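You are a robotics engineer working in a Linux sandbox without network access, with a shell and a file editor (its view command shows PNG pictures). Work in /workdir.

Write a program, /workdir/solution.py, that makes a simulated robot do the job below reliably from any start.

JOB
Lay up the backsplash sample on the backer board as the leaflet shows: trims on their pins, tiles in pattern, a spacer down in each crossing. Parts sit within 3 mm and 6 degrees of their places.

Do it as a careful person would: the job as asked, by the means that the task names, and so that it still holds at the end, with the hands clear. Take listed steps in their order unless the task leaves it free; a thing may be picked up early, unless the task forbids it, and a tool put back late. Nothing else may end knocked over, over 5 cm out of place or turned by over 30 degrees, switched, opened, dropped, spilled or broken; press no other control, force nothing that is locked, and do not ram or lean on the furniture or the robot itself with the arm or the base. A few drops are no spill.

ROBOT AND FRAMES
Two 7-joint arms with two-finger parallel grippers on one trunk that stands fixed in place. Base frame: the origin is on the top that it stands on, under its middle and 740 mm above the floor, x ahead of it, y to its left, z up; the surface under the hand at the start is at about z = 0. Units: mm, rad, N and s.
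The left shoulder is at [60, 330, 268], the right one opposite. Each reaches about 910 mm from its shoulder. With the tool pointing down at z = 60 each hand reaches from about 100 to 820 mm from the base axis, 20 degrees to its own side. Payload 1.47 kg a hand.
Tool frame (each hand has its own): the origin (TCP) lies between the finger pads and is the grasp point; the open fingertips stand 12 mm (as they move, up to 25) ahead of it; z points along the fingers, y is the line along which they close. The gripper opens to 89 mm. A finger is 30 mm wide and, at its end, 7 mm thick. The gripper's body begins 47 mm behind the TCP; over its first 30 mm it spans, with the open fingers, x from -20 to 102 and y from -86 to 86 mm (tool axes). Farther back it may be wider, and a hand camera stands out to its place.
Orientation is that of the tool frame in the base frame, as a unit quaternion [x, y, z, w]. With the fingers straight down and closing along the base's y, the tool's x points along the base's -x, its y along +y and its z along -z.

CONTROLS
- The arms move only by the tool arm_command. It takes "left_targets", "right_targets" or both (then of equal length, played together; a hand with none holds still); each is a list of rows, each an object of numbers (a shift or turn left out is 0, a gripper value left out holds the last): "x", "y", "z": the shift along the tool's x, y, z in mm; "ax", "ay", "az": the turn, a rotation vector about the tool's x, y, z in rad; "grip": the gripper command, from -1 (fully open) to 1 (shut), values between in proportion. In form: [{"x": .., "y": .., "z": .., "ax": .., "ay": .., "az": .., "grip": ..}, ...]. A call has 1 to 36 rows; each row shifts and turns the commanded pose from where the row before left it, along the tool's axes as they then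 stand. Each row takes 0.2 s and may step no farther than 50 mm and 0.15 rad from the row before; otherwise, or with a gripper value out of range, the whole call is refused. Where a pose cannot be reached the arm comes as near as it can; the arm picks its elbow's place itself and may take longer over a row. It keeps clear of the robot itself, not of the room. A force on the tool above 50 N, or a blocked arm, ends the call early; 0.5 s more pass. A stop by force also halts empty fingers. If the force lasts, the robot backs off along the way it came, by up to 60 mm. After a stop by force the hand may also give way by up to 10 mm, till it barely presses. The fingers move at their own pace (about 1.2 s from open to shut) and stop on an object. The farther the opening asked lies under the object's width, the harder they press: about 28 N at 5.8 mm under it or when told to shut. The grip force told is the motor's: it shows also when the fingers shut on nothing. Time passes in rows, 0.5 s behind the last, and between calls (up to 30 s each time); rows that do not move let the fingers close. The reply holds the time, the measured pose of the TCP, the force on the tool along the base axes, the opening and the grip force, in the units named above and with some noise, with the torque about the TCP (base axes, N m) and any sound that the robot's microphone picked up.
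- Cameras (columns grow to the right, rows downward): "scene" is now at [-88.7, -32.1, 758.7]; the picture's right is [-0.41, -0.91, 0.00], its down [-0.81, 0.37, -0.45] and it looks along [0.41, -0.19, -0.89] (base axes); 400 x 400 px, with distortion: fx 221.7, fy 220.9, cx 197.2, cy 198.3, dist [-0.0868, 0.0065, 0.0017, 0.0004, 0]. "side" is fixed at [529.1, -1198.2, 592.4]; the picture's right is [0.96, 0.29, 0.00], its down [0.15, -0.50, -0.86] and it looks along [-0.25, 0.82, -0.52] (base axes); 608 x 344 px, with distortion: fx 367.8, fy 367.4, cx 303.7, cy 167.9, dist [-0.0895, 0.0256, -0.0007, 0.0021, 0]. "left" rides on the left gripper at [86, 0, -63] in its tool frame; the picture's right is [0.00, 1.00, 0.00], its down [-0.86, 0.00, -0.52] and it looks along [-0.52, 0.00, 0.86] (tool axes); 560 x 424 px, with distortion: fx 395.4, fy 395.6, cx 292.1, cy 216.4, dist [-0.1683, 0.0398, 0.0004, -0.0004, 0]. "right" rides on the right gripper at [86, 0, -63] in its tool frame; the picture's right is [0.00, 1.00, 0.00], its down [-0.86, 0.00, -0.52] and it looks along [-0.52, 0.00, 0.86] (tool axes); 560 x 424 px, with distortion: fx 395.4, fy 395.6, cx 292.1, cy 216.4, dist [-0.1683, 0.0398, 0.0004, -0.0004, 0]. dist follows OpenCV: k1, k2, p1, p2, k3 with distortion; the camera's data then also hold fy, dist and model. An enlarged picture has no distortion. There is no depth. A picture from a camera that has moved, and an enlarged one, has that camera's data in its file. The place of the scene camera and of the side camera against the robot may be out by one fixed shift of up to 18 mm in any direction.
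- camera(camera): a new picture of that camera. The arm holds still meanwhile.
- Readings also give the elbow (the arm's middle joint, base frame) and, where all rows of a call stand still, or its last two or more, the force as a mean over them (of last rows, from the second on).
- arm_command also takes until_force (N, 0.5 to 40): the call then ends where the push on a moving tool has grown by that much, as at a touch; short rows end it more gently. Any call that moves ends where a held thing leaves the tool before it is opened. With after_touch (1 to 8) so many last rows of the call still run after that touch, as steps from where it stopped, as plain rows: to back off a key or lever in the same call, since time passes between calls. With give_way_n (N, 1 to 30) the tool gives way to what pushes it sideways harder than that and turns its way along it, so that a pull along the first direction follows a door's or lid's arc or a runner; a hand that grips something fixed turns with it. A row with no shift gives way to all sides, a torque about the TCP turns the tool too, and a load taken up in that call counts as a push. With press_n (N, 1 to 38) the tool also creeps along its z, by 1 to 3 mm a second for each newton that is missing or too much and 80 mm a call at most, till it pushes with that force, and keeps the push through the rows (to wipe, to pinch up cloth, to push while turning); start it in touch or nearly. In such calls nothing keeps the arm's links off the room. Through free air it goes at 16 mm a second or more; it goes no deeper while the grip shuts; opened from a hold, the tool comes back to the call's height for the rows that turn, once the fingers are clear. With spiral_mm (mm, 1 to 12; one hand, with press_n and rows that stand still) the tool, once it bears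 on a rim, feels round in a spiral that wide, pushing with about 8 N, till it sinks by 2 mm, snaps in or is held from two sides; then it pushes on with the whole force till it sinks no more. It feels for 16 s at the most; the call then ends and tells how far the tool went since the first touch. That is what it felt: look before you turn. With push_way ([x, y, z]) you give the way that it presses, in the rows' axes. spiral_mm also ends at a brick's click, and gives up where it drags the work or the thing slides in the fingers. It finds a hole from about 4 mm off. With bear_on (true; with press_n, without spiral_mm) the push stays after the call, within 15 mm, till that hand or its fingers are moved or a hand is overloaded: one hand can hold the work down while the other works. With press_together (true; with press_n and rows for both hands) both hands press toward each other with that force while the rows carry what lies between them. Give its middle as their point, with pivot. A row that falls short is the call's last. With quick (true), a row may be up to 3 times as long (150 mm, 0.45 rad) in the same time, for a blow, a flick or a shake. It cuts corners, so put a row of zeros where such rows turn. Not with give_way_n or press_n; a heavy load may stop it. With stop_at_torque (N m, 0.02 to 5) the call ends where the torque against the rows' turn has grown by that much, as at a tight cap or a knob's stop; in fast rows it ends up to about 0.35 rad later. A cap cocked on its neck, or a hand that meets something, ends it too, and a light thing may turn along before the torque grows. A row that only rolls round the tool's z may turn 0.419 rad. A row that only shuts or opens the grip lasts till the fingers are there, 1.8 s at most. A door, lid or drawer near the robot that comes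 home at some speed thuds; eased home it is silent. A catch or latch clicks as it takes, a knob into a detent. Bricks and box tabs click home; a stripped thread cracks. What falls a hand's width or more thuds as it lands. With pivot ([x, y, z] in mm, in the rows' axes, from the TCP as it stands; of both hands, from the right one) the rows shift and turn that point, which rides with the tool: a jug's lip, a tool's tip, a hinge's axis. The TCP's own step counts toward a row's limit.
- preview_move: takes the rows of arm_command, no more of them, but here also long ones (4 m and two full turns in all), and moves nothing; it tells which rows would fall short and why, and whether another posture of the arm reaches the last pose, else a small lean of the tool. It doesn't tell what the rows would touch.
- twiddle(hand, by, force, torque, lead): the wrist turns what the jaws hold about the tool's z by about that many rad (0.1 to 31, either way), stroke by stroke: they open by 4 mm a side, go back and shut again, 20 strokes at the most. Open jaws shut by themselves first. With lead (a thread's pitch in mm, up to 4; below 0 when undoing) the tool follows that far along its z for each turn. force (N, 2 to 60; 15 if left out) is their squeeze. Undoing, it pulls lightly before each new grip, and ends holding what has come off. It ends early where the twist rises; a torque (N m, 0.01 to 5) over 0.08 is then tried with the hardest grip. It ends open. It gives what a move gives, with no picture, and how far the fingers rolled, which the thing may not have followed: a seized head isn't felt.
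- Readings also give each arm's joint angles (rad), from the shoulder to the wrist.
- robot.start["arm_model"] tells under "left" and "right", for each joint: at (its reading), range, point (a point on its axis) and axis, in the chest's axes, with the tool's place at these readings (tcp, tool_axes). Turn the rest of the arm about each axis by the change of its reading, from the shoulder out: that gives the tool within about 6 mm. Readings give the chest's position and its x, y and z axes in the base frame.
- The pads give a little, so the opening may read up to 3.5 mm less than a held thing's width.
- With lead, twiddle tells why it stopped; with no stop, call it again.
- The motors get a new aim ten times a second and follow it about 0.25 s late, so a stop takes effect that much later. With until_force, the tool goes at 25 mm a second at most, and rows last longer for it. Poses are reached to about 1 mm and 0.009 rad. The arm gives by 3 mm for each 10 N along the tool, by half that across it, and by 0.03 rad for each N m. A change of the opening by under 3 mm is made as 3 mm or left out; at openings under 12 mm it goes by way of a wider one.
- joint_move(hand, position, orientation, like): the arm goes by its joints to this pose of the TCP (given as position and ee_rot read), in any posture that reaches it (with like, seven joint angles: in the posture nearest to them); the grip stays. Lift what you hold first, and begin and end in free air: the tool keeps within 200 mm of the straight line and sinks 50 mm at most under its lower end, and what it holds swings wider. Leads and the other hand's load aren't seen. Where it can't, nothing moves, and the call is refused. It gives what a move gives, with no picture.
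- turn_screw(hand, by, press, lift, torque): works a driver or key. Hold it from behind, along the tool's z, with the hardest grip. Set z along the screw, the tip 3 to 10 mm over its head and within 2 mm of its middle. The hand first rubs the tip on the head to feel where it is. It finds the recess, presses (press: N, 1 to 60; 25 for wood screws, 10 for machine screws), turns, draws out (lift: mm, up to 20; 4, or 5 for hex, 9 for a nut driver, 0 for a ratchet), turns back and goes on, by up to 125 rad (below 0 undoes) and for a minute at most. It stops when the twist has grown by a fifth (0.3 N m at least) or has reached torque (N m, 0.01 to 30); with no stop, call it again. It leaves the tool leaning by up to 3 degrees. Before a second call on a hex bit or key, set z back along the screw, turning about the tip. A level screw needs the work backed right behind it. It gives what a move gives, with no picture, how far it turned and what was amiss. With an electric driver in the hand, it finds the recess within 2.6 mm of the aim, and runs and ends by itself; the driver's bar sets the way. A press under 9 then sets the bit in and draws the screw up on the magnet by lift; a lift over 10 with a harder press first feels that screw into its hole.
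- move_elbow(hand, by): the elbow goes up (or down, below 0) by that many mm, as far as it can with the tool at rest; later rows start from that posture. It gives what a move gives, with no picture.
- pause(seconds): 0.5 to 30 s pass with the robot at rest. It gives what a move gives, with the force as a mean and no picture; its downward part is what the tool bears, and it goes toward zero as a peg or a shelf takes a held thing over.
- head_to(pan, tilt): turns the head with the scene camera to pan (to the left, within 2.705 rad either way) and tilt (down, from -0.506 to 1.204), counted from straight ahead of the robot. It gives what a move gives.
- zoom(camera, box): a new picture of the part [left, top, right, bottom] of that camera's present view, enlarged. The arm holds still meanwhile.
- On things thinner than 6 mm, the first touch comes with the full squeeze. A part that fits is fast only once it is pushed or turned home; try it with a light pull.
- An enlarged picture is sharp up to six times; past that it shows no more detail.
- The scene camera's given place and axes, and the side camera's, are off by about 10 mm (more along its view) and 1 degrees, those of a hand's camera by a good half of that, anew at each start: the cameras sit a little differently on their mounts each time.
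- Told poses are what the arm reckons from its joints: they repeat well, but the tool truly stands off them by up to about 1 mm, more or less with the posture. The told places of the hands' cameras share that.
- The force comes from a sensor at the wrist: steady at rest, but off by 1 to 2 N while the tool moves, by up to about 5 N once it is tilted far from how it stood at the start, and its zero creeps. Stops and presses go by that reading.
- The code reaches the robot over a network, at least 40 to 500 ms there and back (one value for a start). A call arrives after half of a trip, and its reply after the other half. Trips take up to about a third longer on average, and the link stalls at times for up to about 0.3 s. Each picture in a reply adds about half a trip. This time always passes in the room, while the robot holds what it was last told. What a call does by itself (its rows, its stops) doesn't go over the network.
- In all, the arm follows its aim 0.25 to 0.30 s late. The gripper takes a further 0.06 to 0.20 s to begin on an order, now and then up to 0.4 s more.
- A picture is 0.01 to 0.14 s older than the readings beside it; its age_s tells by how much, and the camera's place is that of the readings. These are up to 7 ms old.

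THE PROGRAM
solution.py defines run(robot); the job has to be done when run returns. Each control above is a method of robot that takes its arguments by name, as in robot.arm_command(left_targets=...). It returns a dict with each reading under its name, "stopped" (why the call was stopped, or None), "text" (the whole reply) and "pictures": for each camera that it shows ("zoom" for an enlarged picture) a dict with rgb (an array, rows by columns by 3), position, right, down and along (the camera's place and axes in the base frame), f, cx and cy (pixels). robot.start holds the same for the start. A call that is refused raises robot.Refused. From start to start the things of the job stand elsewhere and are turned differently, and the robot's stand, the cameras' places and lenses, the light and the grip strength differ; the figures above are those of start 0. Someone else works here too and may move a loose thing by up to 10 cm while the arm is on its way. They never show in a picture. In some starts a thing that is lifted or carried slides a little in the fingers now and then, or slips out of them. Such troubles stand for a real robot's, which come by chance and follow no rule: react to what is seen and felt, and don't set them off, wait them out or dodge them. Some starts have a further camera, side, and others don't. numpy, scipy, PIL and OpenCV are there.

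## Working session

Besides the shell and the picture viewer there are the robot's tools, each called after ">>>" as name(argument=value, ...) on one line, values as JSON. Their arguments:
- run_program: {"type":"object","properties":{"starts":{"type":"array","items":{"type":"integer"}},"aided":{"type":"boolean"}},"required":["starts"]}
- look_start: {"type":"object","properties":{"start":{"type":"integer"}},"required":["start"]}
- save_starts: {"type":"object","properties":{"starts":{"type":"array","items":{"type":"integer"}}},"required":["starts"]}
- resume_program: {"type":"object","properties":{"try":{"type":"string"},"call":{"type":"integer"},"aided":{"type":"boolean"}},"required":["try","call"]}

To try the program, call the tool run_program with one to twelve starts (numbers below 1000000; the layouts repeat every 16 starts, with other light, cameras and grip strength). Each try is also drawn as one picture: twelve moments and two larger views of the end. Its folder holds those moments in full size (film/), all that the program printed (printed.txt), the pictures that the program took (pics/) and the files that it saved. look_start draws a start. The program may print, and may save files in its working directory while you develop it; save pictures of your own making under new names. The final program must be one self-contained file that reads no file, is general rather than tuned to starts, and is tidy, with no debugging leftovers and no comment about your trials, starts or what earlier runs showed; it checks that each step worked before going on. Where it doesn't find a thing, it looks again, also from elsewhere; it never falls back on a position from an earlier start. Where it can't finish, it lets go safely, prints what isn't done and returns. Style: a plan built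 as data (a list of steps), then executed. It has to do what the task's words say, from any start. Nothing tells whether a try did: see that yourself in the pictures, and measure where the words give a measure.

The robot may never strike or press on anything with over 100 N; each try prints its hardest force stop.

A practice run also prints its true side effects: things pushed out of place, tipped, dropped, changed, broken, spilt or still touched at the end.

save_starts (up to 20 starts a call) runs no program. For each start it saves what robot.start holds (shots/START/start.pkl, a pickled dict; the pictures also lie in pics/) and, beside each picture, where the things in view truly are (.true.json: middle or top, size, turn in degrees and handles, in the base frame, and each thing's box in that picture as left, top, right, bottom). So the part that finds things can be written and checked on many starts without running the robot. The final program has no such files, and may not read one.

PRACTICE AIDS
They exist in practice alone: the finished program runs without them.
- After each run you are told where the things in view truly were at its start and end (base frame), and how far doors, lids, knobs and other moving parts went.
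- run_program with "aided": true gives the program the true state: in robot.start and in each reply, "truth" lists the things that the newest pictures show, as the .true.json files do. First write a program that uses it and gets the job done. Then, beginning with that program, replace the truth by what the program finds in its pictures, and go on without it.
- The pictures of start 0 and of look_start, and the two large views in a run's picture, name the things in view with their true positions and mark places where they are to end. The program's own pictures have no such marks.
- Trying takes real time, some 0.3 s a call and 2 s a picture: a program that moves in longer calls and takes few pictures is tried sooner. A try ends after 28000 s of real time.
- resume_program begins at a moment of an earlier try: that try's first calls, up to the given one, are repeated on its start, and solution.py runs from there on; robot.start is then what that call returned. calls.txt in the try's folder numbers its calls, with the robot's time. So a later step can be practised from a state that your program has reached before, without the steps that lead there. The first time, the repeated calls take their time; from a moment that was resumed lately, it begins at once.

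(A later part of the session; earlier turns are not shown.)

```bash
cd /workdir && python3 -c "
import pickle,json,os
for s in range(16):
    d=pickle.load(open(f'shots/{s}/start.pkl','rb'))
    t=json.load(open(f'shots/{s}/pics/000_scene.true.json'))
    print('=====',s,d['left_position'],d['right_position'],d['head pan, tilt'],d['chest position'], list(d['pictures']), d['left_joint angles'], d['right_joint angles'])
    for th in t['things']:
        print('  ',th['name'],th['centre'],th['size'],th['yaw'],th['tilt'], {k:v for k,v in th.items() if k not in('name','centre','size','yaw','tilt','foot_top_z','box')} or '')
" | head -330
python3 -c "
from PIL import Image
W=Image.new('RGB',(1600,1600))
for s in range(16):
    W.paste(Image.open(f'/workdir/shots/{s}/pics/000_scene.png'),((s%4)*400,(s//4)*400))
W.save('/tmp/all_scene.png')
"
```

```text
===== 0 [388.6, 48.7, 313.7] [157.6, -718.4, 317.2] [-0.422, 1.1] [-0.1, 0.1, 267.9] ['scene', 'right', 'left', 'side'] [0.606, -0.162, 0.093, 1.97, 0.017, 1.33, -2.449] [-1.309, -0.267, -0.014, 2.061, -0.003, 1.347, 1.82]
   backer board [301.0, -274.0, 11.0] [370.0, 230.0, 22.0] -91.0 0 
   edge trim [466.0, -729.0, 6.0] [16.0, 196.0, 12.0] 75.0 0 
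   edge trim [390.0, -641.0, 6.0] [16.0, 196.0, 12.0] -98.0 0 
   wall tile [197.0, -677.0, 5.0] [104.0, 50.0, 9.0] 45.0 0 
   wall tile [565.0, 188.0, 5.0] [104.0, 50.0, 9.0] 39.0 0 
   wall tile [299.0, 120.0, 5.0] [104.0, 50.0, 9.0] -84.0 0 
   wall tile [505.0, 5.0, 5.0] [104.0, 50.0, 9.0] -139.0 0 
   wall tile [297.0, -14.0, 5.0] [104.0, 50.0, 9.0] -99.0 0 
   wall tile [383.0, 140.0, 5.0] [104.0, 50.0, 9.0] -82.0 0 
   liner tile [409.0, -542.0, 5.0] [104.0, 34.0, 9.0] -86.0 0 
   liner tile [59.0, -472.0, 5.0] [104.0, 34.0, 9.0] 44.0 0 
   liner tile [299.0, -547.0, 5.0] [104.0, 34.0, 9.0] 150.0 0 
   wall tile [152.0, 182.0, 5.0] [104.0, 50.0, 9.0] 108.0 0 
   wall tile [386.0, -1.0, 5.0] [104.0, 50.0, 9.0] -106.0 0 
   wall tile [116.0, -33.0, 5.0] [104.0, 50.0, 9.0] 180.0 0 
   cross spacer [115.0, -120.0, 14.0] [22.0, 22.0, 28.0] 1.0 0 
===== 1 [429.9, 171.8, 270.2] [391.9, -246.1, 342.6] [-0.284, 1.131] [0.0, 0.0, 268.0] ['scene', 'right', 'left', 'side'] [0.682, -0.257, -0.251, 2.176, -0.068, 1.216, -2.677] [1.321, -0.707, -0.733, 2.124, -0.45, 1.581, -2.426]
   backer board [312.0, -190.0, 11.0] [370.0, 230.0, 22.0] -90.0 0 
   edge trim [309.0, -580.0, 6.0] [16.0, 196.0, 12.0] -84.0 0 
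   edge trim [320.0, -622.0, 6.0] [16.0, 196.0, 12.0] -90.0 0 
   wall tile [70.0, -163.0, 5.0] [104.0, 50.0, 9.0] -163.0 0 
   wall tile [506.0, 255.0, 5.0] [104.0, 50.0, 9.0] 63.0 0 
   wall tile [165.0, 197.0, 5.0] [104.0, 50.0, 9.0] 170.0 0 
   wall tile [539.0, 67.0, 5.0] [104.0, 50.0, 9.0] 173.0 0 
   wall tile [179.0, 289.0, 5.0] [104.0, 50.0, 9.0] -168.0 0 
   wall tile [327.0, 265.0, 5.0] [104.0, 50.0, 9.0] -60.0 0 
   liner tile [424.0, -492.0, 5.0] [104.0, 34.0, 9.0] 106.0 0 
   liner tile [358.0, -672.0, 5.0] [104.0, 34.0, 9.0] -10.0 0 
   liner tile [235.0, -478.0, 5.0] [104.0, 34.0, 9.0] 109.0 0 
   wall tile [152.0, 95.0, 5.0] [104.0, 50.0, 9.0] 171.0 0 
   wall tile [290.0, 68.0, 5.0] [104.0, 50.0, 9.0] -109.0 0 
   wall tile [144.0, -56.0, 5.0] [104.0, 50.0, 9.0] -92.0 0 
   cross spacer [472.0, -61.0, 14.0] [22.0, 22.0, 28.0] -164.0 0 
===== 2 [448.9, 112.8, 276.1] [444.8, -252.5, 268.7] [-0.281, 0.953] [0.1, 0.0, 267.9] ['scene', 'right', 'left', 'side'] [0.557, -0.108, -0.045, 2.021, -0.005, 1.229, -2.628] [1.503, -0.677, -1.031, 2.178, -0.578, 1.389, -2.436]
   backer board [307.0, -209.0, 11.0] [370.0, 230.0, 22.0] -91.0 0 
   edge trim [340.0, -569.0, 6.0] [16.0, 196.0, 12.0] -89.0 0 
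   edge trim [269.0, -608.0, 6.0] [16.0, 196.0, 12.0] 90.0 0 
   wall tile [245.0, -479.0, 5.0] [104.0, 50.0, 9.0] -120.0 0 
   wall tile [448.0, 200.0, 5.0] [104.0, 50.0, 9.0] -88.0 0 
   wall tile [298.0, 203.0, 5.0] [104.0, 50.0, 9.0] -100.0 0 
   wall tile [563.0, 295.0, 5.0] [104.0, 50.0, 9.0] 73.0 0 
   wall tile [279.0, 91.0, 5.0] [104.0, 50.0, 9.0] 7.0 0 
   wall tile [375.0, 217.0, 5.0] [104.0, 50.0, 9.0] -88.0 0 
   liner tile [462.0, -505.0, 5.0] [104.0, 34.0, 9.0] 18.0 0 
   liner tile [355.0, -472.0, 5.0] [104.0, 34.0, 9.0] -96.0 0 
   liner tile [107.0, -457.0, 5.0] [104.0, 34.0, 9.0] -94.0 0 
   wall tile [191.0, 261.0, 5.0] [104.0, 50.0, 9.0] -68.0 0 
   wall tile [412.0, 68.0, 5.0] [104.0, 50.0, 9.0] -64.0 0 
   wall tile [140.0, -22.0, 5.0] [104.0, 50.0, 9.0] 89.0 0 
   cross spacer [472.0, -41.0, 14.0] [22.0, 22.0, 28.0] -98.0 0 
===== 3 [461.4, 36.6, 241.7] [351.6, -300.9, 330.2] [-0.328, 1.026] [-0.0, -0.1, 267.9] ['scene', 'right', 'left', 'side'] [0.33, 0.087, 0.314, 1.904, -0.031, 1.155, -2.487] [1.222, -0.942, -0.672, 2.267, -0.532, 1.679, -2.423]
   backer board [312.0, -190.0, 11.0] [370.0, 230.0, 22.0] -90.0 0 
   edge trim [357.0, -568.0, 6.0] [16.0, 196.0, 12.0] 91.0 0 
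   edge trim [316.0, -632.0, 6.0] [16.0, 196.0, 12.0] 105.0 0 
   wall tile [162.0, -476.0, 5.0] [104.0, 50.0, 9.0] 72.0 0 
   wall tile [508.0, 257.0, 5.0] [104.0, 50.0, 9.0] 50.0 0 
   wall tile [351.0, 247.0, 5.0] [104.0, 50.0, 9.0] -105.0 0 
   wall tile [211.0, 267.0, 5.0] [104.0, 50.0, 9.0] -155.0 0 
   wall tile [291.0, 84.0, 5.0] [104.0, 50.0, 9.0] -83.0 0 
   wall tile [600.0, 100.0, 5.0] [104.0, 50.0, 9.0] 28.0 0 
   liner tile [388.0, -481.0, 5.0] [104.0, 34.0, 9.0] -65.0 0 
   liner tile [515.0, -506.0, 5.0] [104.0, 34.0, 9.0] 5.0 0 
   liner tile [280.0, -448.0, 5.0] [104.0, 34.0, 9.0] -73.0 0 
   wall tile [117.0, 151.0, 5.0] [104.0, 50.0, 9.0] -15.0 0 
   wall tile [390.0, 115.0, 5.0] [104.0, 50.0, 9.0] -66.0 0 
   wall tile [130.0, 0.0, 5.0] [104.0, 50.0, 9.0] 97.0 0 
   cross spacer [466.0, -81.0, 14.0] [22.0, 22.0, 28.0] 149.0 0 
===== 4 [455.5, 82.5, 256.4] [256.0, -679.5, 289.2] [-0.454, 1.127] [0.1, -0.1, 268.0] ['scene', 'right', 'left', 'side'] [0.496, -0.03, 0.063, 1.991, 0.005, 1.178, -2.585] [-1.276, -0.269, 0.192, 2.136, 0.054, 1.269, 2.035]
   backer board [312.0, -290.0, 11.0] [370.0, 230.0, 22.0] -90.0 0 
   edge trim [223.0, -714.0, 6.0] [16.0, 196.0, 12.0] -93.0 0 
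   edge trim [261.0, -773.0, 6.0] [16.0, 196.0, 12.0] 100.0 0 
   wall tile [154.0, -538.0, 5.0] [104.0, 50.0, 9.0] -19.0 0 
   wall tile [112.0, -5.0, 5.0] [104.0, 50.0, 9.0] -66.0 0 
   wall tile [300.0, 180.0, 5.0] [104.0, 50.0, 9.0] 83.0 0 
   wall tile [452.0, -27.0, 5.0] [104.0, 50.0, 9.0] -99.0 0 
   wall tile [241.0, -19.0, 5.0] [104.0, 50.0, 9.0] -110.0 0 
   wall tile [460.0, 181.0, 5.0] [104.0, 50.0, 9.0] -143.0 0 
   liner tile [478.0, -621.0, 5.0] [104.0, 34.0, 9.0] -68.0 0 
   liner tile [356.0, -581.0, 5.0] [104.0, 34.0, 9.0] -89.0 0 
   liner tile [255.0, -585.0, 5.0] [104.0, 34.0, 9.0] -101.0 0 
   wall tile [168.0, 135.0, 5.0] [104.0, 50.0, 9.0] 55.0 0 
   wall tile [335.0, -2.0, 5.0] [104.0, 50.0, 9.0] -91.0 0 
   wall tile [97.0, -158.0, 5.0] [104.0, 50.0, 9.0] -39.0 0 
   cross spacer [537.0, 6.0, 14.0] [22.0, 22.0, 28.0] 108.0 0 
===== 5 [438.5, 147.9, 261.3] [321.5, -223.2, 324.1] [0.052, 1.103] [-0.1, -0.1, 267.9] ['scene', 'right', 'left', 'side'] [1.018, -0.215, -0.524, 2.142, -0.115, 1.19, -2.595] [1.033, -0.77, -0.431, 2.339, -0.295, 1.527, -2.414]
   backer board [422.0, -7.0, 11.0] [370.0, 230.0, 22.0] -179.0 0 
   edge trim [38.0, -215.0, 6.0] [16.0, 196.0, 12.0] -64.0 0 
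   edge trim [-4.0, 173.0, 6.0] [16.0, 196.0, 12.0] -34.0 0 
   wall tile [413.0, 208.0, 5.0] [104.0, 50.0, 9.0] 32.0 0 
   wall tile [732.0, -273.0, 5.0] [104.0, 50.0, 9.0] -169.0 0 
   wall tile [900.0, -227.0, 5.0] [104.0, 50.0, 9.0] -79.0 0 
   wall tile [680.0, -159.0, 5.0] [104.0, 50.0, 9.0] -177.0 0 
   wall tile [683.0, 36.0, 5.0] [104.0, 50.0, 9.0] -86.0 0 
   wall tile [817.0, -91.0, 5.0] [104.0, 50.0, 9.0] -135.0 0 
   liner tile [115.0, -2.0, 5.0] [104.0, 34.0, 9.0] -174.0 0 
   liner tile [94.0, -81.0, 5.0] [104.0, 34.0, 9.0] 164.0 0 
   liner tile [166.0, 134.0, 5.0] [104.0, 34.0, 9.0] 180.0 0 
   wall tile [743.0, 234.0, 5.0] [104.0, 50.0, 9.0] 151.0 0 
   wall tile [687.0, -70.0, 5.0] [104.0, 50.0, 9.0] -165.0 0 
   wall tile [789.0, 85.0, 5.0] [104.0, 50.0, 9.0] -10.0 0 
   cross spacer [589.0, -169.0, 14.0] [22.0, 22.0, 28.0] -179.0 0 
===== 6 [384.1, 76.3, 305.5] [409.0, -216.2, 303.7] [-0.305, 1.201] [0.0, 0.1, 268.0] ['scene', 'right', 'left', 'side'] [0.815, -0.23, -0.134, 2.059, -0.031, 1.312, -2.45] [1.374, -0.616, -0.812, 2.176, -0.438, 1.433, -2.412]
   backer board [316.0, -182.0, 11.0] [370.0, 230.0, 22.0] -90.0 0 
   edge trim [374.0, -676.0, 6.0] [16.0, 196.0, 12.0] 101.0 0 
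   edge trim [358.0, -608.0, 6.0] [16.0, 196.0, 12.0] -88.0 0 
   wall tile [180.0, -545.0, 5.0] [104.0, 50.0, 9.0] 13.0 0 
   wall tile [445.0, 204.0, 5.0] [104.0, 50.0, 9.0] -90.0 0 
   wall tile [296.0, 239.0, 5.0] [104.0, 50.0, 9.0] -87.0 0 
   wall tile [225.0, 107.0, 5.0] [104.0, 50.0, 9.0] -87.0 0 
   wall tile [108.0, -79.0, 5.0] [104.0, 50.0, 9.0] 79.0 0 
   wall tile [377.0, 196.0, 5.0] [104.0, 50.0, 9.0] -92.0 0 
   liner tile [463.0, -499.0, 5.0] [104.0, 34.0, 9.0] 143.0 0 
   liner tile [371.0, -462.0, 5.0] [104.0, 34.0, 9.0] -94.0 0 
   liner tile [297.0, -488.0, 5.0] [104.0, 34.0, 9.0] -109.0 0 
   wall tile [308.0, 72.0, 5.0] [104.0, 50.0, 9.0] -93.0 0 
   wall tile [489.0, 98.0, 5.0] [104.0, 50.0, 9.0] 166.0 0 
   wall tile [13.0, 134.0, 5.0] [104.0, 50.0, 9.0] -78.0 0 
   cross spacer [508.0, 231.0, 14.0] [22.0, 22.0, 28.0] 172.0 0 
===== 7 [461.9, -26.8, 311.8] [392.9, -512.8, 306.7] [-0.648, 1.084] [0.0, -0.1, 267.9] ['scene', 'right', 'left', 'side'] [0.543, 0.208, 0.211, 1.548, -0.044, 1.389, -2.386] [-1.044, -0.38, 0.454, 2.15, 0.168, 1.34, 2.484]
   backer board [280.0, -385.0, 11.0] [370.0, 230.0, 22.0] -88.0 0 
   edge trim [190.0, -825.0, 6.0] [16.0, 196.0, 12.0] 113.0 0 
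   edge trim [8.0, -577.0, 6.0] [16.0, 196.0, 12.0] 150.0 0 
   wall tile [258.0, -707.0, 5.0] [104.0, 50.0, 9.0] 177.0 0 
   wall tile [465.0, 52.0, 5.0] [104.0, 50.0, 9.0] 92.0 0 
   wall tile [290.0, 24.0, 5.0] [104.0, 50.0, 9.0] -80.0 0 
   wall tile [453.0, -160.0, 5.0] [104.0, 50.0, 9.0] -94.0 0 
   wall tile [579.0, -68.0, 5.0] [104.0, 50.0, 9.0] -164.0 0 
   wall tile [366.0, 20.0, 5.0] [104.0, 50.0, 9.0] -93.0 0 
   liner tile [442.0, -572.0, 5.0] [104.0, 34.0, 9.0] -91.0 0 
   liner tile [486.0, -787.0, 5.0] [104.0, 34.0, 9.0] 3.0 0 
   liner tile [399.0, -863.0, 5.0] [104.0, 34.0, 9.0] -163.0 0 
   wall tile [129.0, 62.0, 5.0] [104.0, 50.0, 9.0] 10.0 0 
   wall tile [333.0, -115.0, 5.0] [104.0, 50.0, 9.0] -92.0 0 
   wall tile [62.0, -173.0, 5.0] [104.0, 50.0, 9.0] 176.0 0 
   cross spacer [444.0, -309.0, 14.0] [22.0, 22.0, 28.0] 142.0 0 
===== 8 [523.6, 26.8, 254.0] [422.0, -304.5, 241.6] [-0.464, 1.14] [0.1, -0.0, 267.8] ['scene', 'right', 'left', 'side'] [0.115, 0.307, 0.545, 1.625, -0.168, 1.257, -2.45] [1.253, -0.726, -0.956, 2.332, -0.593, 1.332, -2.545]
   backer board [310.0, -278.0, 11.0] [370.0, 230.0, 22.0] -92.0 0 
   edge trim [223.0, -760.0, 6.0] [16.0, 196.0, 12.0] -92.0 0 
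   edge trim [216.0, -675.0, 6.0] [16.0, 196.0, 12.0] -99.0 0 
   wall tile [217.0, -550.0, 5.0] [104.0, 50.0, 9.0] -93.0 0 
   wall tile [555.0, 171.0, 5.0] [104.0, 50.0, 9.0] 12.0 0 
   wall tile [263.0, 98.0, 5.0] [104.0, 50.0, 9.0] -79.0 0 
   wall tile [600.0, 57.0, 5.0] [104.0, 50.0, 9.0] -137.0 0 
   wall tile [10.0, -135.0, 5.0] [104.0, 50.0, 9.0] -120.0 0 
   wall tile [366.0, 183.0, 5.0] [104.0, 50.0, 9.0] 93.0 0 
   liner tile [499.0, -628.0, 5.0] [104.0, 34.0, 9.0] -101.0 0 
   liner tile [400.0, -591.0, 5.0] [104.0, 34.0, 9.0] -10.0 0 
   wall tile [77.0, 135.0, 5.0] [104.0, 50.0, 9.0] -58.0 0 
   wall tile [416.0, 6.0, 5.0] [104.0, 50.0, 9.0] -83.0 0 
   wall tile [302.0, -34.0, 5.0] [104.0, 50.0, 9.0] 2.0 0 
   cross spacer [503.0, 8.0, 14.0] [22.0, 22.0, 28.0] 81.0 0 
   cross spacer [470.0, -194.0, 14.0] [22.0, 22.0, 28.0] -180.0 0 
===== 9 [389.3, 42.8, 318.3] [274.5, -668.6, 274.2] [-0.419, 1.056] [-0.1, -0.0, 267.9] ['scene', 'right', 'left', 'side'] [0.567, -0.147, 0.138, 1.941, 0.021, 1.346, -2.442] [-1.407, -0.278, 0.36, 2.175, 0.101, 1.227, 2.047]
   backer board [312.0, -290.0, 11.0] [370.0, 230.0, 22.0] -90.0 0 
   edge trim [235.0, -704.0, 6.0] [16.0, 196.0, 12.0] -89.0 0 
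   edge trim [267.0, -771.0, 6.0] [16.0, 196.0, 12.0] 107.0 0 
   wall tile [215.0, -567.0, 5.0] [104.0, 50.0, 9.0] -77.0 0 
   wall tile [568.0, 155.0, 5.0] [104.0, 50.0, 9.0] 24.0 0 
   wall tile [135.0, -11.0, 5.0] [104.0, 50.0, 9.0] -98.0 0 
   wall tile [450.0, 0.0, 5.0] [104.0, 50.0, 9.0] -98.0 0 
   wall tile [440.0, 129.0, 5.0] [104.0, 50.0, 9.0] 120.0 0 
   wall tile [586.0, 29.0, 5.0] [104.0, 50.0, 9.0] -55.0 0 
   liner tile [445.0, -586.0, 5.0] [104.0, 34.0, 9.0] -80.0 0 
   liner tile [336.0, -597.0, 5.0] [104.0, 34.0, 9.0] 147.0 0 
   liner tile [12.0, -495.0, 5.0] [104.0, 34.0, 9.0] -84.0 0 
   wall tile [168.0, 118.0, 5.0] [104.0, 50.0, 9.0] 177.0 0 
   wall tile [303.0, 41.0, 5.0] [104.0, 50.0, 9.0] -80.0 0 
   wall tile [215.0, -35.0, 5.0] [104.0, 50.0, 9.0] -86.0 0 
   cross spacer [472.0, -171.0, 14.0] [22.0, 22.0, 28.0] -131.0 0 
===== 10 [414.4, 433.2, 269.4] [457.3, 65.5, 263.3] [0.218, 1.075] [-0.2, -0.0, 268.0] ['scene', 'right', 'left', 'side'] [-0.911, -0.433, 0.536, 2.278, 0.227, 1.248, 2.651] [0.826, 0.29, -0.051, 1.569, 0.016, 1.281, -2.372]
   backer board [317.0, 118.0, 11.0] [370.0, 230.0, 22.0] -95.0 0 
   edge trim [432.0, -388.0, 6.0] [16.0, 196.0, 12.0] -77.0 0 
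   edge trim [221.0, -343.0, 6.0] [16.0, 196.0, 12.0] 89.0 0 
   wall tile [128.0, -54.0, 5.0] [104.0, 50.0, 9.0] -90.0 0 
   wall tile [482.0, 552.0, 5.0] [104.0, 50.0, 9.0] -93.0 0 
   wall tile [27.0, 456.0, 5.0] [104.0, 50.0, 9.0] 164.0 0 
   wall tile [455.0, 383.0, 5.0] [104.0, 50.0, 9.0] -92.0 0 
   wall tile [213.0, 392.0, 5.0] [104.0, 50.0, 9.0] -108.0 0 
   wall tile [405.0, 529.0, 5.0] [104.0, 50.0, 9.0] -87.0 0 
   liner tile [468.0, -170.0, 5.0] [104.0, 34.0, 9.0] 93.0 0 
   liner tile [173.0, -212.0, 5.0] [104.0, 34.0, 9.0] -39.0 0 
   liner tile [312.0, -160.0, 5.0] [104.0, 34.0, 9.0] -90.0 0 
   wall tile [215.0, 554.0, 5.0] [104.0, 50.0, 9.0] 179.0 0 
   wall tile [334.0, 392.0, 5.0] [104.0, 50.0, 9.0] -75.0 0 
   wall tile [82.0, 184.0, 5.0] [104.0, 50.0, 9.0] 131.0 0 
   cross spacer [599.0, 384.0, 14.0] [22.0, 22.0, 28.0] 24.0 0 
===== 11 [389.1, 42.4, 322.2] [387.6, -252.1, 316.9] [-0.461, 1.134] [0.0, 0.1, 268.1] ['scene', 'right', 'left', 'side'] [0.567, -0.145, 0.14, 1.929, 0.021, 1.358, -2.442] [1.29, -0.74, -0.742, 2.215, -0.475, 1.525, -2.424]
   backer board [301.0, -298.0, 11.0] [370.0, 230.0, 22.0] -88.0 0 
   edge trim [298.0, -692.0, 6.0] [16.0, 196.0, 12.0] -91.0 0 
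   edge trim [287.0, -760.0, 6.0] [16.0, 196.0, 12.0] 111.0 0 
   wall tile [145.0, -611.0, 5.0] [104.0, 50.0, 9.0] 169.0 0 
   wall tile [447.0, 163.0, 5.0] [104.0, 50.0, 9.0] -91.0 0 
   wall tile [296.0, 133.0, 5.0] [104.0, 50.0, 9.0] -100.0 0 
   wall tile [455.0, -4.0, 5.0] [104.0, 50.0, 9.0] -80.0 0 
   wall tile [611.0, 40.0, 5.0] [104.0, 50.0, 9.0] 86.0 0 
   wall tile [377.0, 104.0, 5.0] [104.0, 50.0, 9.0] -87.0 0 
   liner tile [342.0, -585.0, 5.0] [104.0, 34.0, 9.0] -115.0 0 
   liner tile [502.0, -643.0, 5.0] [104.0, 34.0, 9.0] -87.0 0 
   liner tile [125.0, -479.0, 5.0] [104.0, 34.0, 9.0] -102.0 0 
   wall tile [88.0, 110.0, 5.0] [104.0, 50.0, 9.0] -128.0 0 
   wall tile [376.0, -19.0, 5.0] [104.0, 50.0, 9.0] -89.0 0 
   wall tile [101.0, -140.0, 5.0] [104.0, 50.0, 9.0] -77.0 0 
   cross spacer [537.0, -9.0, 14.0] [22.0, 22.0, 28.0] -97.0 0 
===== 12 [429.7, 171.8, 287.5] [417.5, -199.4, 276.9] [-0.314, 0.974] [-0.2, 0.1, 267.8] ['scene', 'right', 'left', 'side'] [0.686, -0.265, -0.251, 2.136, -0.068, 1.265, -2.676] [1.398, -0.546, -0.857, 2.211, -0.417, 1.332, -2.417]
   backer board [312.0, -190.0, 11.0] [370.0, 230.0, 22.0] -90.0 0 
   edge trim [320.0, -575.0, 6.0] [16.0, 196.0, 12.0] -90.0 0 
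   edge trim [430.0, -643.0, 6.0] [16.0, 196.0, 12.0] 107.0 0 
   wall tile [165.0, -595.0, 5.0] [104.0, 50.0, 9.0] -83.0 0 
   wall tile [537.0, 268.0, 5.0] [104.0, 50.0, 9.0] -52.0 0 
   wall tile [282.0, 215.0, 5.0] [104.0, 50.0, 9.0] -82.0 0 
   wall tile [456.0, 111.0, 5.0] [104.0, 50.0, 9.0] -97.0 0 
   wall tile [260.0, 67.0, 5.0] [104.0, 50.0, 9.0] -87.0 0 
   wall tile [376.0, 263.0, 5.0] [104.0, 50.0, 9.0] -107.0 0 
   liner tile [427.0, -491.0, 5.0] [104.0, 34.0, 9.0] -86.0 0 
   liner tile [216.0, -477.0, 5.0] [104.0, 34.0, 9.0] 37.0 0 
   liner tile [152.0, -140.0, 5.0] [104.0, 34.0, 9.0] -87.0 0 
   wall tile [175.0, 262.0, 5.0] [104.0, 50.0, 9.0] 75.0 0 
   wall tile [340.0, 66.0, 5.0] [104.0, 50.0, 9.0] -84.0 0 
   wall tile [131.0, 59.0, 5.0] [104.0, 50.0, 9.0] 94.0 0 
   cross spacer [528.0, 128.0, 14.0] [22.0, 22.0, 28.0] 73.0 0 
===== 13 [385.5, 63.3, 319.8] [379.7, -264.7, 339.0] [-0.476, 1.096] [-0.1, -0.0, 268.0] ['scene', 'right', 'left', 'side'] [0.81, -0.197, -0.113, 1.984, -0.019, 1.354, -2.438] [1.281, -0.78, -0.71, 2.173, -0.476, 1.606, -2.428]
   backer board [312.0, -290.0, 11.0] [370.0, 230.0, 22.0] -90.0 0 
   edge trim [327.0, -679.0, 6.0] [16.0, 196.0, 12.0] -90.0 0 
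   edge trim [284.0, -750.0, 6.0] [16.0, 196.0, 12.0] -82.0 0 
   wall tile [112.0, -186.0, 5.0] [104.0, 50.0, 9.0] -58.0 0 
   wall tile [401.0, 138.0, 5.0] [104.0, 50.0, 9.0] 24.0 0 
   wall tile [259.0, 168.0, 5.0] [104.0, 50.0, 9.0] -165.0 0 
   wall tile [573.0, 40.0, 5.0] [104.0, 50.0, 9.0] -6.0 0 
   wall tile [281.0, 25.0, 5.0] [104.0, 50.0, 9.0] -71.0 0 
   wall tile [583.0, 150.0, 5.0] [104.0, 50.0, 9.0] 176.0 0 
   liner tile [447.0, -571.0, 5.0] [104.0, 34.0, 9.0] -107.0 0 
   liner tile [366.0, -572.0, 5.0] [104.0, 34.0, 9.0] -72.0 0 
   liner tile [225.0, -592.0, 5.0] [104.0, 34.0, 9.0] -102.0 0 
   wall tile [140.0, 149.0, 5.0] [104.0, 50.0, 9.0] -66.0 0 
   wall tile [425.0, -26.0, 5.0] [104.0, 50.0, 9.0] -97.0 0 
   wall tile [151.0, -48.0, 5.0] [104.0, 50.0, 9.0] -88.0 0 
   cross spacer [559.0, -44.0, 14.0] [22.0, 22.0, 28.0] 47.0 0 
===== 14 [450.4, 106.1, 253.2] [389.7, -248.5, 292.1] [-0.257, 1.112] [-0.2, -0.1, 267.9] ['scene', 'right', 'left', 'side'] [0.489, -0.08, 0.031, 2.058, 0.002, 1.164, -2.621] [1.3, -0.744, -0.778, 2.276, -0.497, 1.461, -2.409]
   backer board [312.0, -190.0, 11.0] [370.0, 230.0, 22.0] -90.0 0 
   edge trim [302.0, -585.0, 6.0] [16.0, 196.0, 12.0] -89.0 0 
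   edge trim [298.0, -665.0, 6.0] [16.0, 196.0, 12.0] -89.0 0 
   wall tile [188.0, -452.0, 5.0] [104.0, 50.0, 9.0] 104.0 0 
   wall tile [545.0, 212.0, 5.0] [104.0, 50.0, 9.0] 116.0 0 
   wall tile [295.0, 237.0, 5.0] [104.0, 50.0, 9.0] -89.0 0 
   wall tile [460.0, 82.0, 5.0] [104.0, 50.0, 9.0] -100.0 0 
   wall tile [300.0, 49.0, 5.0] [104.0, 50.0, 9.0] -178.0 0 
   wall tile [380.0, 252.0, 5.0] [104.0, 50.0, 9.0] -72.0 0 
   liner tile [544.0, -540.0, 5.0] [104.0, 34.0, 9.0] 85.0 0 
   liner tile [431.0, -448.0, 5.0] [104.0, 34.0, 9.0] -84.0 0 
   liner tile [327.0, -487.0, 5.0] [104.0, 34.0, 9.0] -113.0 0 
   wall tile [32.0, 143.0, 5.0] [104.0, 50.0, 9.0] -165.0 0 
   wall tile [108.0, -123.0, 5.0] [104.0, 50.0, 9.0] -94.0 0 
   wall tile [190.0, 138.0, 5.0] [104.0, 50.0, 9.0] -163.0 0 
   cross spacer [479.0, -8.0, 14.0] [22.0, 22.0, 28.0] -26.0 0 
===== 15 [485.1, 101.9, 255.1] [267.1, -673.1, 264.6] [-0.483, 0.956] [-0.0, 0.0, 268.0] ['scene', 'right', 'left', 'side'] [0.307, 0.026, 0.187, 1.932, -0.005, 1.183, -2.646] [-1.295, -0.262, 0.243, 2.201, 0.068, 1.196, 2.056]
   backer board [311.0, -292.0, 11.0] [370.0, 230.0, 22.0] -89.0 0 
   edge trim [257.0, -736.0, 6.0] [16.0, 196.0, 12.0] 90.0 0 
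   edge trim [419.0, -672.0, 6.0] [16.0, 196.0, 12.0] -93.0 0 
   wall tile [98.0, -559.0, 5.0] [104.0, 50.0, 9.0] 149.0 0 
   wall tile [580.0, 160.0, 5.0] [104.0, 50.0, 9.0] 103.0 0 
   wall tile [296.0, 84.0, 5.0] [104.0, 50.0, 9.0] -98.0 0 
   wall tile [462.0, 11.0, 5.0] [104.0, 50.0, 9.0] -92.0 0 
   wall tile [82.0, -214.0, 5.0] [104.0, 50.0, 9.0] -162.0 0 
   wall tile [374.0, 157.0, 5.0] [104.0, 50.0, 9.0] -91.0 0 
   liner tile [487.0, -540.0, 5.0] [104.0, 34.0, 9.0] -11.0 0 
   liner tile [309.0, -563.0, 5.0] [104.0, 34.0, 9.0] -80.0 0 
   liner tile [78.0, -436.0, 5.0] [104.0, 34.0, 9.0] 162.0 0 
   wall tile [167.0, 127.0, 5.0] [104.0, 50.0, 9.0] -83.0 0 
   wall tile [387.0, 5.0, 5.0] [104.0, 50.0, 9.0] -86.0 0 
   wall tile [152.0, -14.0, 5.0] [104.0, 50.0, 9.0] 39.0 0 
   cross spacer [455.0, 157.0, 14.0] [22.0, 22.0, 28.0] -152.0 0 
```

View /tmp/all_scene.png

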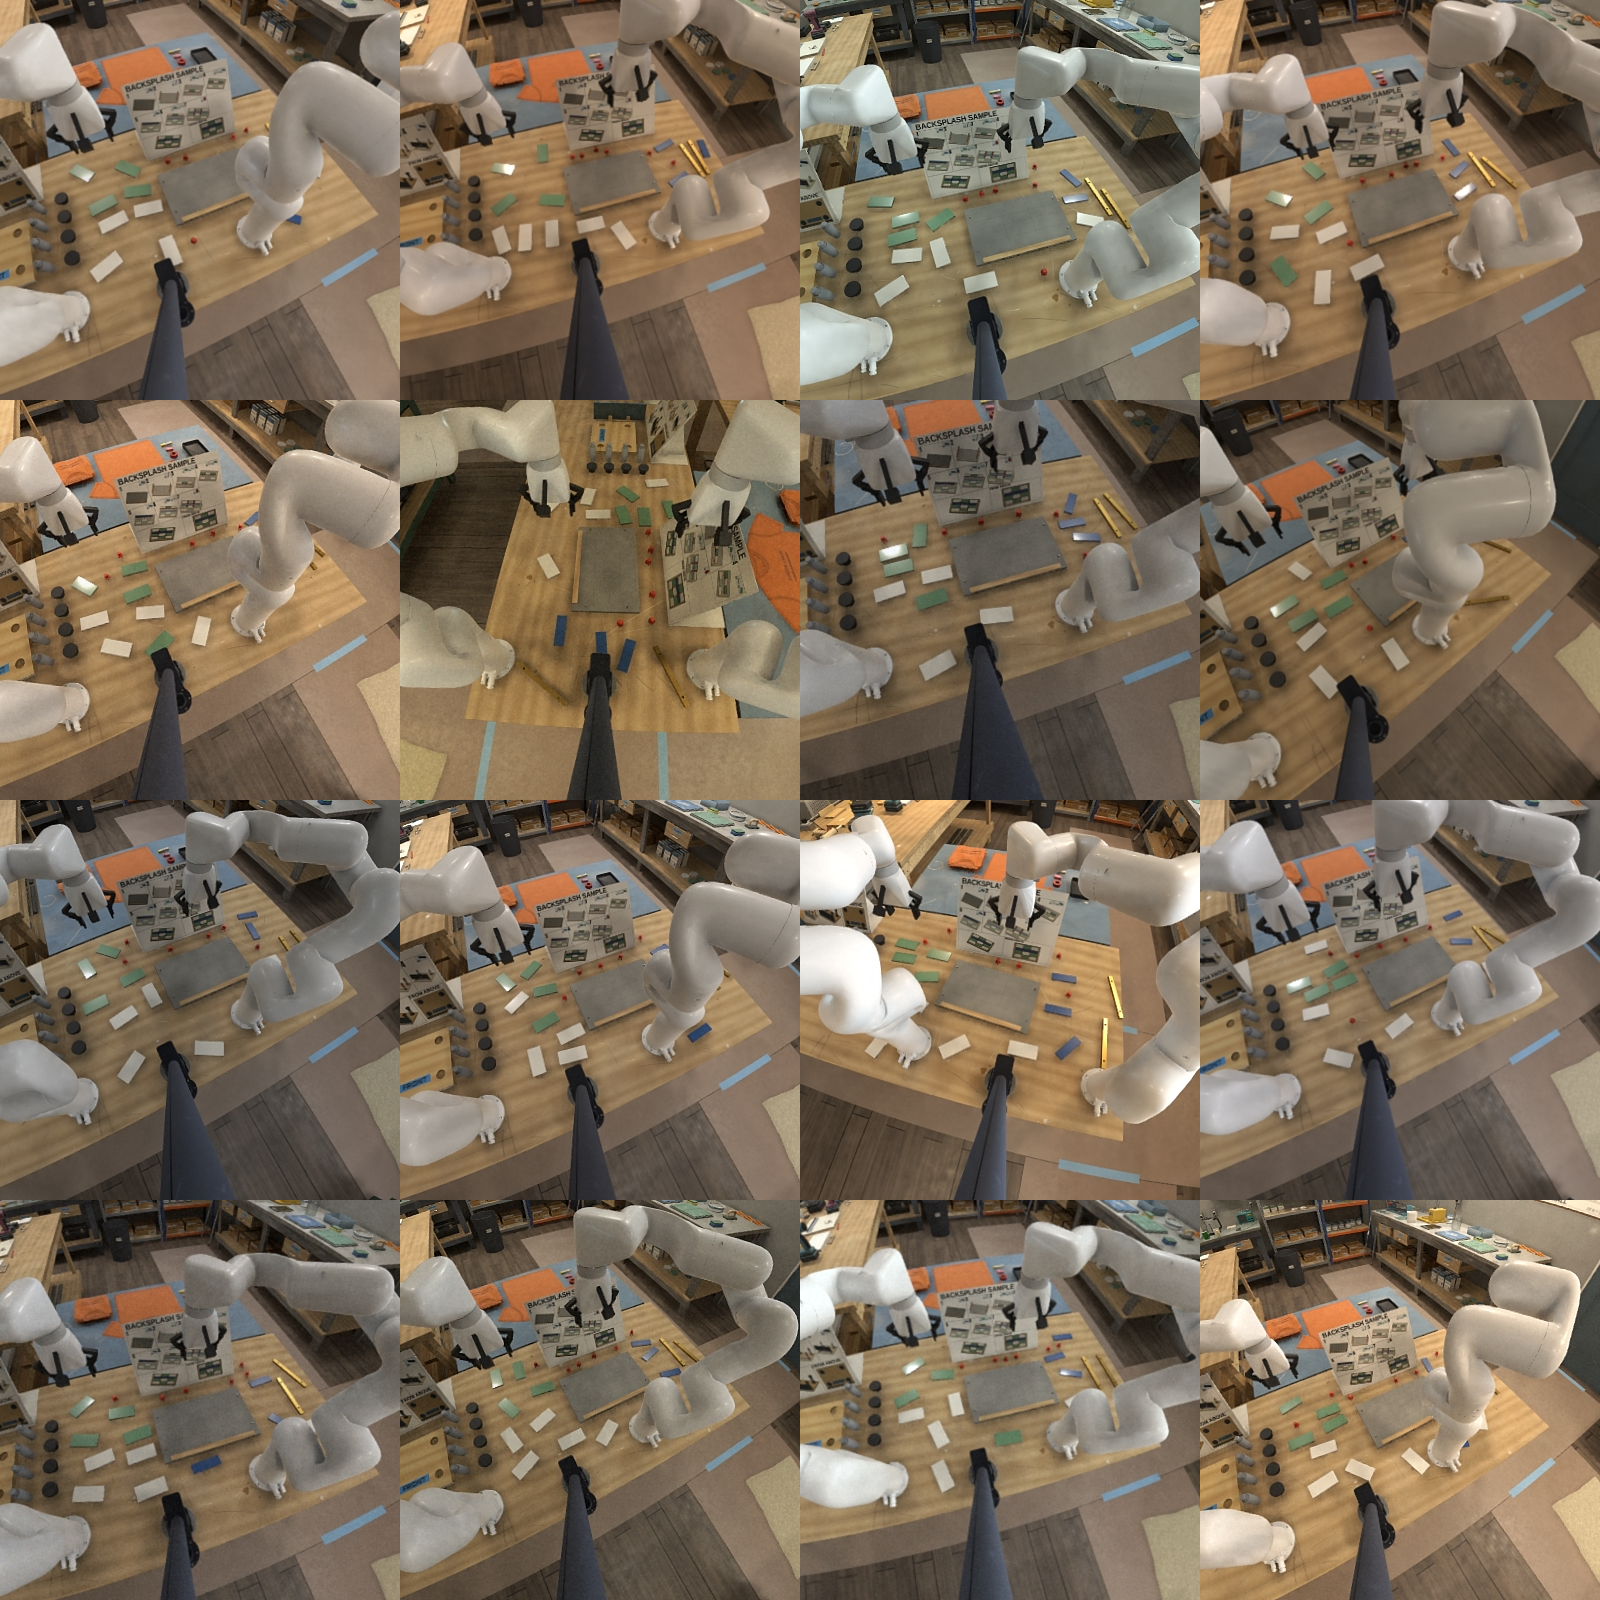

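```bash
cd /workdir && cat > solution.py <<'EOF'
def run(robot):
    import json
    for box in ([115,50,245,180],[120,55,186,121],[170,55,236,121],[125,100,191,166],[175,95,241,161],[150,140,260,235]):
        r=robot.zoom(camera='scene',box=box)
        p=r['pictures']['zoom']
        print(box,{k:(v if k!='rgb' else v.shape) for k,v in p.items()})
    print(r['text'])
    print(json.dumps(r.get('truth'))[:4000])
    r=robot.zoom(camera='left',box=[0,190,170,330])
    r=robot.zoom(camera='left',box=[0,120,120,200])
    r=robot.zoom(camera='right',box=[470,80,540,140])
    r=robot.zoom(camera='right',box=[250,200,400,380])
    r=robot.zoom(camera='side',box=[250,120,400,230])
    print([m for m in dir(robot) if not m.startswith('_')])
EOF
```

```text
(no output)
```

>>> run_program(starts=[0], aided=true)

```text
start 0: the program ran to its end; ended at 8 s after 11 calls; force stops 0; side effects: none; picture: runs/002_start0/film.png
truly, at the start (base frame, mm): backer board middle [301.0, -274.0, 11.0], turned -91.0 degrees; edge trim middle [466.0, -729.0, 6.0], turned 75.0 degrees; edge trim middle [390.0, -641.0, 6.0], turned -98.0 degrees; wall tile middle [197.0, -677.0, 5.0], turned 45.0 degrees; wall tile middle [565.0, 188.0, 5.0], turned 39.0 degrees; wall tile middle [299.0, 120.0, 5.0], turned -84.0 degrees; wall tile middle [505.0, 5.0, 5.0], turned -139.0 degrees; wall tile middle [297.0, -14.0, 5.0], turned -99.0 degrees; wall tile middle [383.0, 140.0, 5.0], turned -82.0 degrees; liner tile middle [409.0, -542.0, 5.0], turned -86.0 degrees; liner tile middle [59.0, -472.0, 5.0], turned 44.0 degrees; liner tile middle [299.0, -547.0, 5.0], turned 150.0 degrees; wall tile middle [152.0, 182.0, 5.0], turned 108.0 degrees; wall tile middle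 [386.0, -1.0, 5.0], turned -106.0 degrees; wall tile middle [116.0, -33.0, 5.0], turned 180.0 degrees; cross spacer middle [115.0, -120.0, 14.0], turned 1.0 degrees
truly, at the end (base frame, mm): backer board middle [301.0, -274.0, 11.0], turned -91.0 degrees; edge trim middle [466.0, -729.0, 6.0], turned 75.0 degrees; edge trim middle [390.0, -641.0, 6.0], turned -98.0 degrees; wall tile middle [197.0, -677.0, 5.0], turned 45.0 degrees; wall tile middle [565.0, 188.0, 5.0], turned 39.0 degrees; wall tile middle [299.0, 120.0, 5.0], turned -84.0 degrees; wall tile middle [505.0, 5.0, 5.0], turned -139.0 degrees; wall tile middle [297.0, -14.0, 5.0], turned -99.0 degrees; wall tile middle [383.0, 140.0, 5.0], turned -82.0 degrees; liner tile middle [409.0, -542.0, 5.0], turned -86.0 degrees; liner tile middle [59.0, -472.0, 5.0], turned 44.0 degrees; liner tile middle [299.0, -547.0, 5.0], turned 150.0 degrees; wall tile middle [152.0, 182.0, 5.0], turned 108.0 degrees; wall tile middle [386.0, -1.0, 5.0], turned -106.0 degrees; wall tile middle [116.0, -33.0, 5.0], turned 180.0 degrees; cross spacer middle [115.0, -120.0, 14.0], turned 1.0 degrees
, 400, 3)}
[150, 140, 260, 235] {'position': array([-88.7, -32.1, 758.7]), 'right': array([-0.4106, -0.9118,  0.    ]), 'down': array([-0.8123,  0.3658, -0.4543]), 'along': array([ 0.4143, -0.1865, -0.8908]), 'f': 795.6, 'cx': 171.4, 'cy': 239.9, 'age_s': 0.031, 'rgb': (400, 400, 3)}
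3.59 times; it has an f, cx and cy of its own
[{"name": "backer board", "centre": [301.0, -274.0, 11.0], "size": [370.0, 230.0, 22.0], "yaw": -91.0, "tilt": 0, "foot_top_z": [0.0, 22.0]}, {"name": "edge trim", "centre": [466.0, -729.0, 6.0], "size": [16.0, 196.0, 12.0], "yaw": 75.0, "tilt": 0, "foot_top_z": [0.0, 12.0]}, {"name": "edge trim", "centre": [390.0, -641.0, 6.0], "size": [16.0, 196.0, 12.0], "yaw": -98.0, "tilt": 0, "foot_top_z": [0.0, 12.0]}, {"name": "wall tile", "centre": [197.0, -677.0, 5.0], "size": [104.0, 50.0, 9.0], "yaw": 45.0, "tilt": 0, "foot_top_z": [0.0, 9.0]}, {"name": "wall tile", "centre": [565.0, 188.0, 5.0], "size": [104.0, 50.0, 9.0], "yaw": 39.0, "tilt": 0, "foot_top_z": [0.0, 9.0]}, {"name": "wall tile", "centre": [299.0, 120.0, 5.0], "size": [104.0, 50.0, 9.0], "yaw": -84.0, "tilt": 0, "foot_top_z": [0.0, 9.0]}, {"name": "wall tile", "centre": [505.0, 5.0, 5.0], "size": [104.0, 50.0, 9.0], "yaw": -139.0, "tilt": 0, "foot_top_z": [0.0, 9.0]}, {"name": "wall tile", "centre": [297.0, -14.0, 5.0], "size": [104.0, 50.0, 9.0], "yaw": -99.0, "tilt": 0, "foot_top_z": [0.0, 9.0]}, {"name": "wall tile", "centre": [383.0, 140.0, 5.0], "size": [104.0, 50.0, 9.0], "yaw": -82.0, "tilt": 0, "foot_top_z": [0.0, 9.0]}, {"name": "liner tile", "centre": [409.0, -542.0, 5.0], "size": [104.0, 34.0, 9.0], "yaw": -86.0, "tilt": 0, "foot_top_z": [0.0, 9.0]}, {"name": "liner tile", "centre": [59.0, -472.0, 5.0], "size": [104.0, 34.0, 9.0], "yaw": 44.0, "tilt": 0, "foot_top_z": [0.0, 9.0]}, {"name": "liner tile", "centre": [299.0, -547.0, 5.0], "size": [104.0, 34.0, 9.0], "yaw": 150.0, "tilt": 0, "foot_top_z": [0.0, 9.0]}, {"name": "wall tile", "centre": [152.0, 182.0, 5.0], "size": [104.0, 50.0, 9.0], "yaw": 108.0, "tilt": 0, "foot_top_z": [0.0, 9.0]}, {"name": "wall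 tile", "centre": [386.0, -1.0, 5.0], "size": [104.0, 50.0, 9.0], "yaw": -106.0, "tilt": 0, "foot_top_z": [0.0, 9.0]}, {"name": "wall tile", "centre": [116.0, -33.0, 5.0], "size": [104.0, 50.0, 9.0], "yaw": 180.0, "tilt": 0, "foot_top_z": [0.0, 9.0]}, {"name": "cross spacer", "centre": [115.0, -120.0, 14.0], "size": [22.0, 22.0, 28.0], "yaw": 1.0, "tilt": 0, "foot_top_z": [0.0, 28.0]}]
['Refused', 'start']
```

```bash
cd /workdir && ls -R runs/002_start0; cat runs/002_start0/calls.txt; head -c 1500 runs/002_start0/printed.txt; python3 -c "
from PIL import Image
import glob
fs=sorted(glob.glob('runs/002_start0/pics/*zoom*.png'))
print([ (f,Image.open(f).size) for f in fs])
W=Image.new('RGB',(1600,1600))
for i,f in enumerate(fs[1:5]):
    W.paste(Image.open(f).resize((800,800),Image.LANCZOS),((i%2)*800,(i//2)*800))
W.save('/tmp/a.png')
"
```

```text
runs/002_start0:
calls.txt
film
film.png
pics
printed.txt
solution.py

runs/002_start0/film:
00_0s.png
01_0s.png
02_0s.png
03_6s.png
04_6s.png
05_6s.png
06_6s.png
07_6s.png
08_6s.png
09_8s.png
10_8s.png
11_8s.png

runs/002_start0/pics:
000_left.json
000_left.png
000_right.json
000_right.png
000_scene.json
000_scene.png
000_side.json
000_side.png
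001_zoom.json
001_zoom.png
002_zoom.json
002_zoom.png
003_zoom.json
003_zoom.png
004_zoom.json
004_zoom.png
005_zoom.json
005_zoom.png
006_zoom.json
006_zoom.png
007_zoom.json
007_zoom.png
008_zoom.json
008_zoom.png
010_zoom.json
010_zoom.png
011_zoom.json
011_zoom.png
012_zoom.json
012_zoom.png
1 0.3 s zoom
2 1.1 s zoom
3 1.8 s zoom
4 2.5 s zoom
5 3.3 s zoom
6 4.0 s zoom
7 4.8 s zoom
8 5.5 s zoom
9 6.2 s zoom
10 7.0 s zoom
11 7.7 s zoom
[115, 50, 245, 180] {'position': array([-88.7, -32.1, 758.7]), 'right': array([-0.4106, -0.9118,  0.    ]), 'down': array([-0.8123,  0.3658, -0.4543]), 'along': array([ 0.4143, -0.1865, -0.8908]), 'f': 634.6, 'cx': 253.0, 'cy': 452.6, 'age_s': 0.043, 'rgb': (400, 400, 3)}
[120, 55, 186, 121] {'position': array([-88.7, -32.1, 758.7]), 'right': array([-0.4106, -0.9118,  0.    ]), 'down': array([-0.8123,  0.3658, -0.4543]), 'along': array([ 0.4143, -0.1865, -0.8908]), 'f': 1205.6, 'cx': 452.4, 'cy': 827.0, 'age_s': 0.042, 'rgb': (400, 400, 3)}
[170, 55, 236, 121] {'position': array([-88.7, -32.1, 758.7]), 'right': array([-0.4106, -0.9118,  0.    ]), 'down': array([-0.8123,  0.3658, -0.4543]), 'along': array([ 0.4143, -0.1865, -0.8908]), 'f': 1232.3, 'cx': 166.4, 'cy': 836.4, 'age_s': 0.05, 'rgb': (400, 400, 3)}
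[125, 100, 191, 166] {'position': array([-88.7, -32.1, 758.7]), 'right': array([-0.4106, -0.9118,  0.    ]), 'down': array([-0.8123,  0.3658, -0.4543]), 'along': array([ 0.4143, -0.1865, -0.8908]), 'f': 1282.0, 'cx': 432.7, 'cy': 588.1, 'age_s': 0.051, 'rgb': (400, 400, 3)}
[175, 95, 241, 161] {'position': array([-88.7, -32.1, 758.7]), 'right': array([-0.4106, -0.9118,  0.    ]), 'down': array([-0.8123,  0.3658, -0.4543]), 'along': array([ 0.4143, -0.1865, -0.8908]), 'f': 1287.6, 'cx': 135.5, 'cy': 617.8, 'age_s': 0.053, 'rgb': (400, 400, 3)}
[150, 140, 260, 235] {'position': array([-88.7, -32.1, 758.7]), 'right': array([-0.4106, -0.9118,  0.    ]), 'down': array([-0.8123[('runs/002_start0/pics/001_zoom.png', (400, 400)), ('runs/002_start0/pics/002_zoom.png', (400, 400)), ('runs/002_start0/pics/003_zoom.png', (400, 400)), ('runs/002_start0/pics/004_zoom.png', (400, 400)), ('runs/002_start0/pics/005_zoom.png', (400, 400)), ('runs/002_start0/pics/006_zoom.png', (400, 400)), ('runs/002_start0/pics/007_zoom.png', (560, 420)), ('runs/002_start0/pics/008_zoom.png', (560, 420)), ('runs/002_start0/pics/010_zoom.png', (560, 420)), ('runs/002_start0/pics/011_zoom.png', (560, 420)), ('runs/002_start0/pics/012_zoom.png', (608, 346))]
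```

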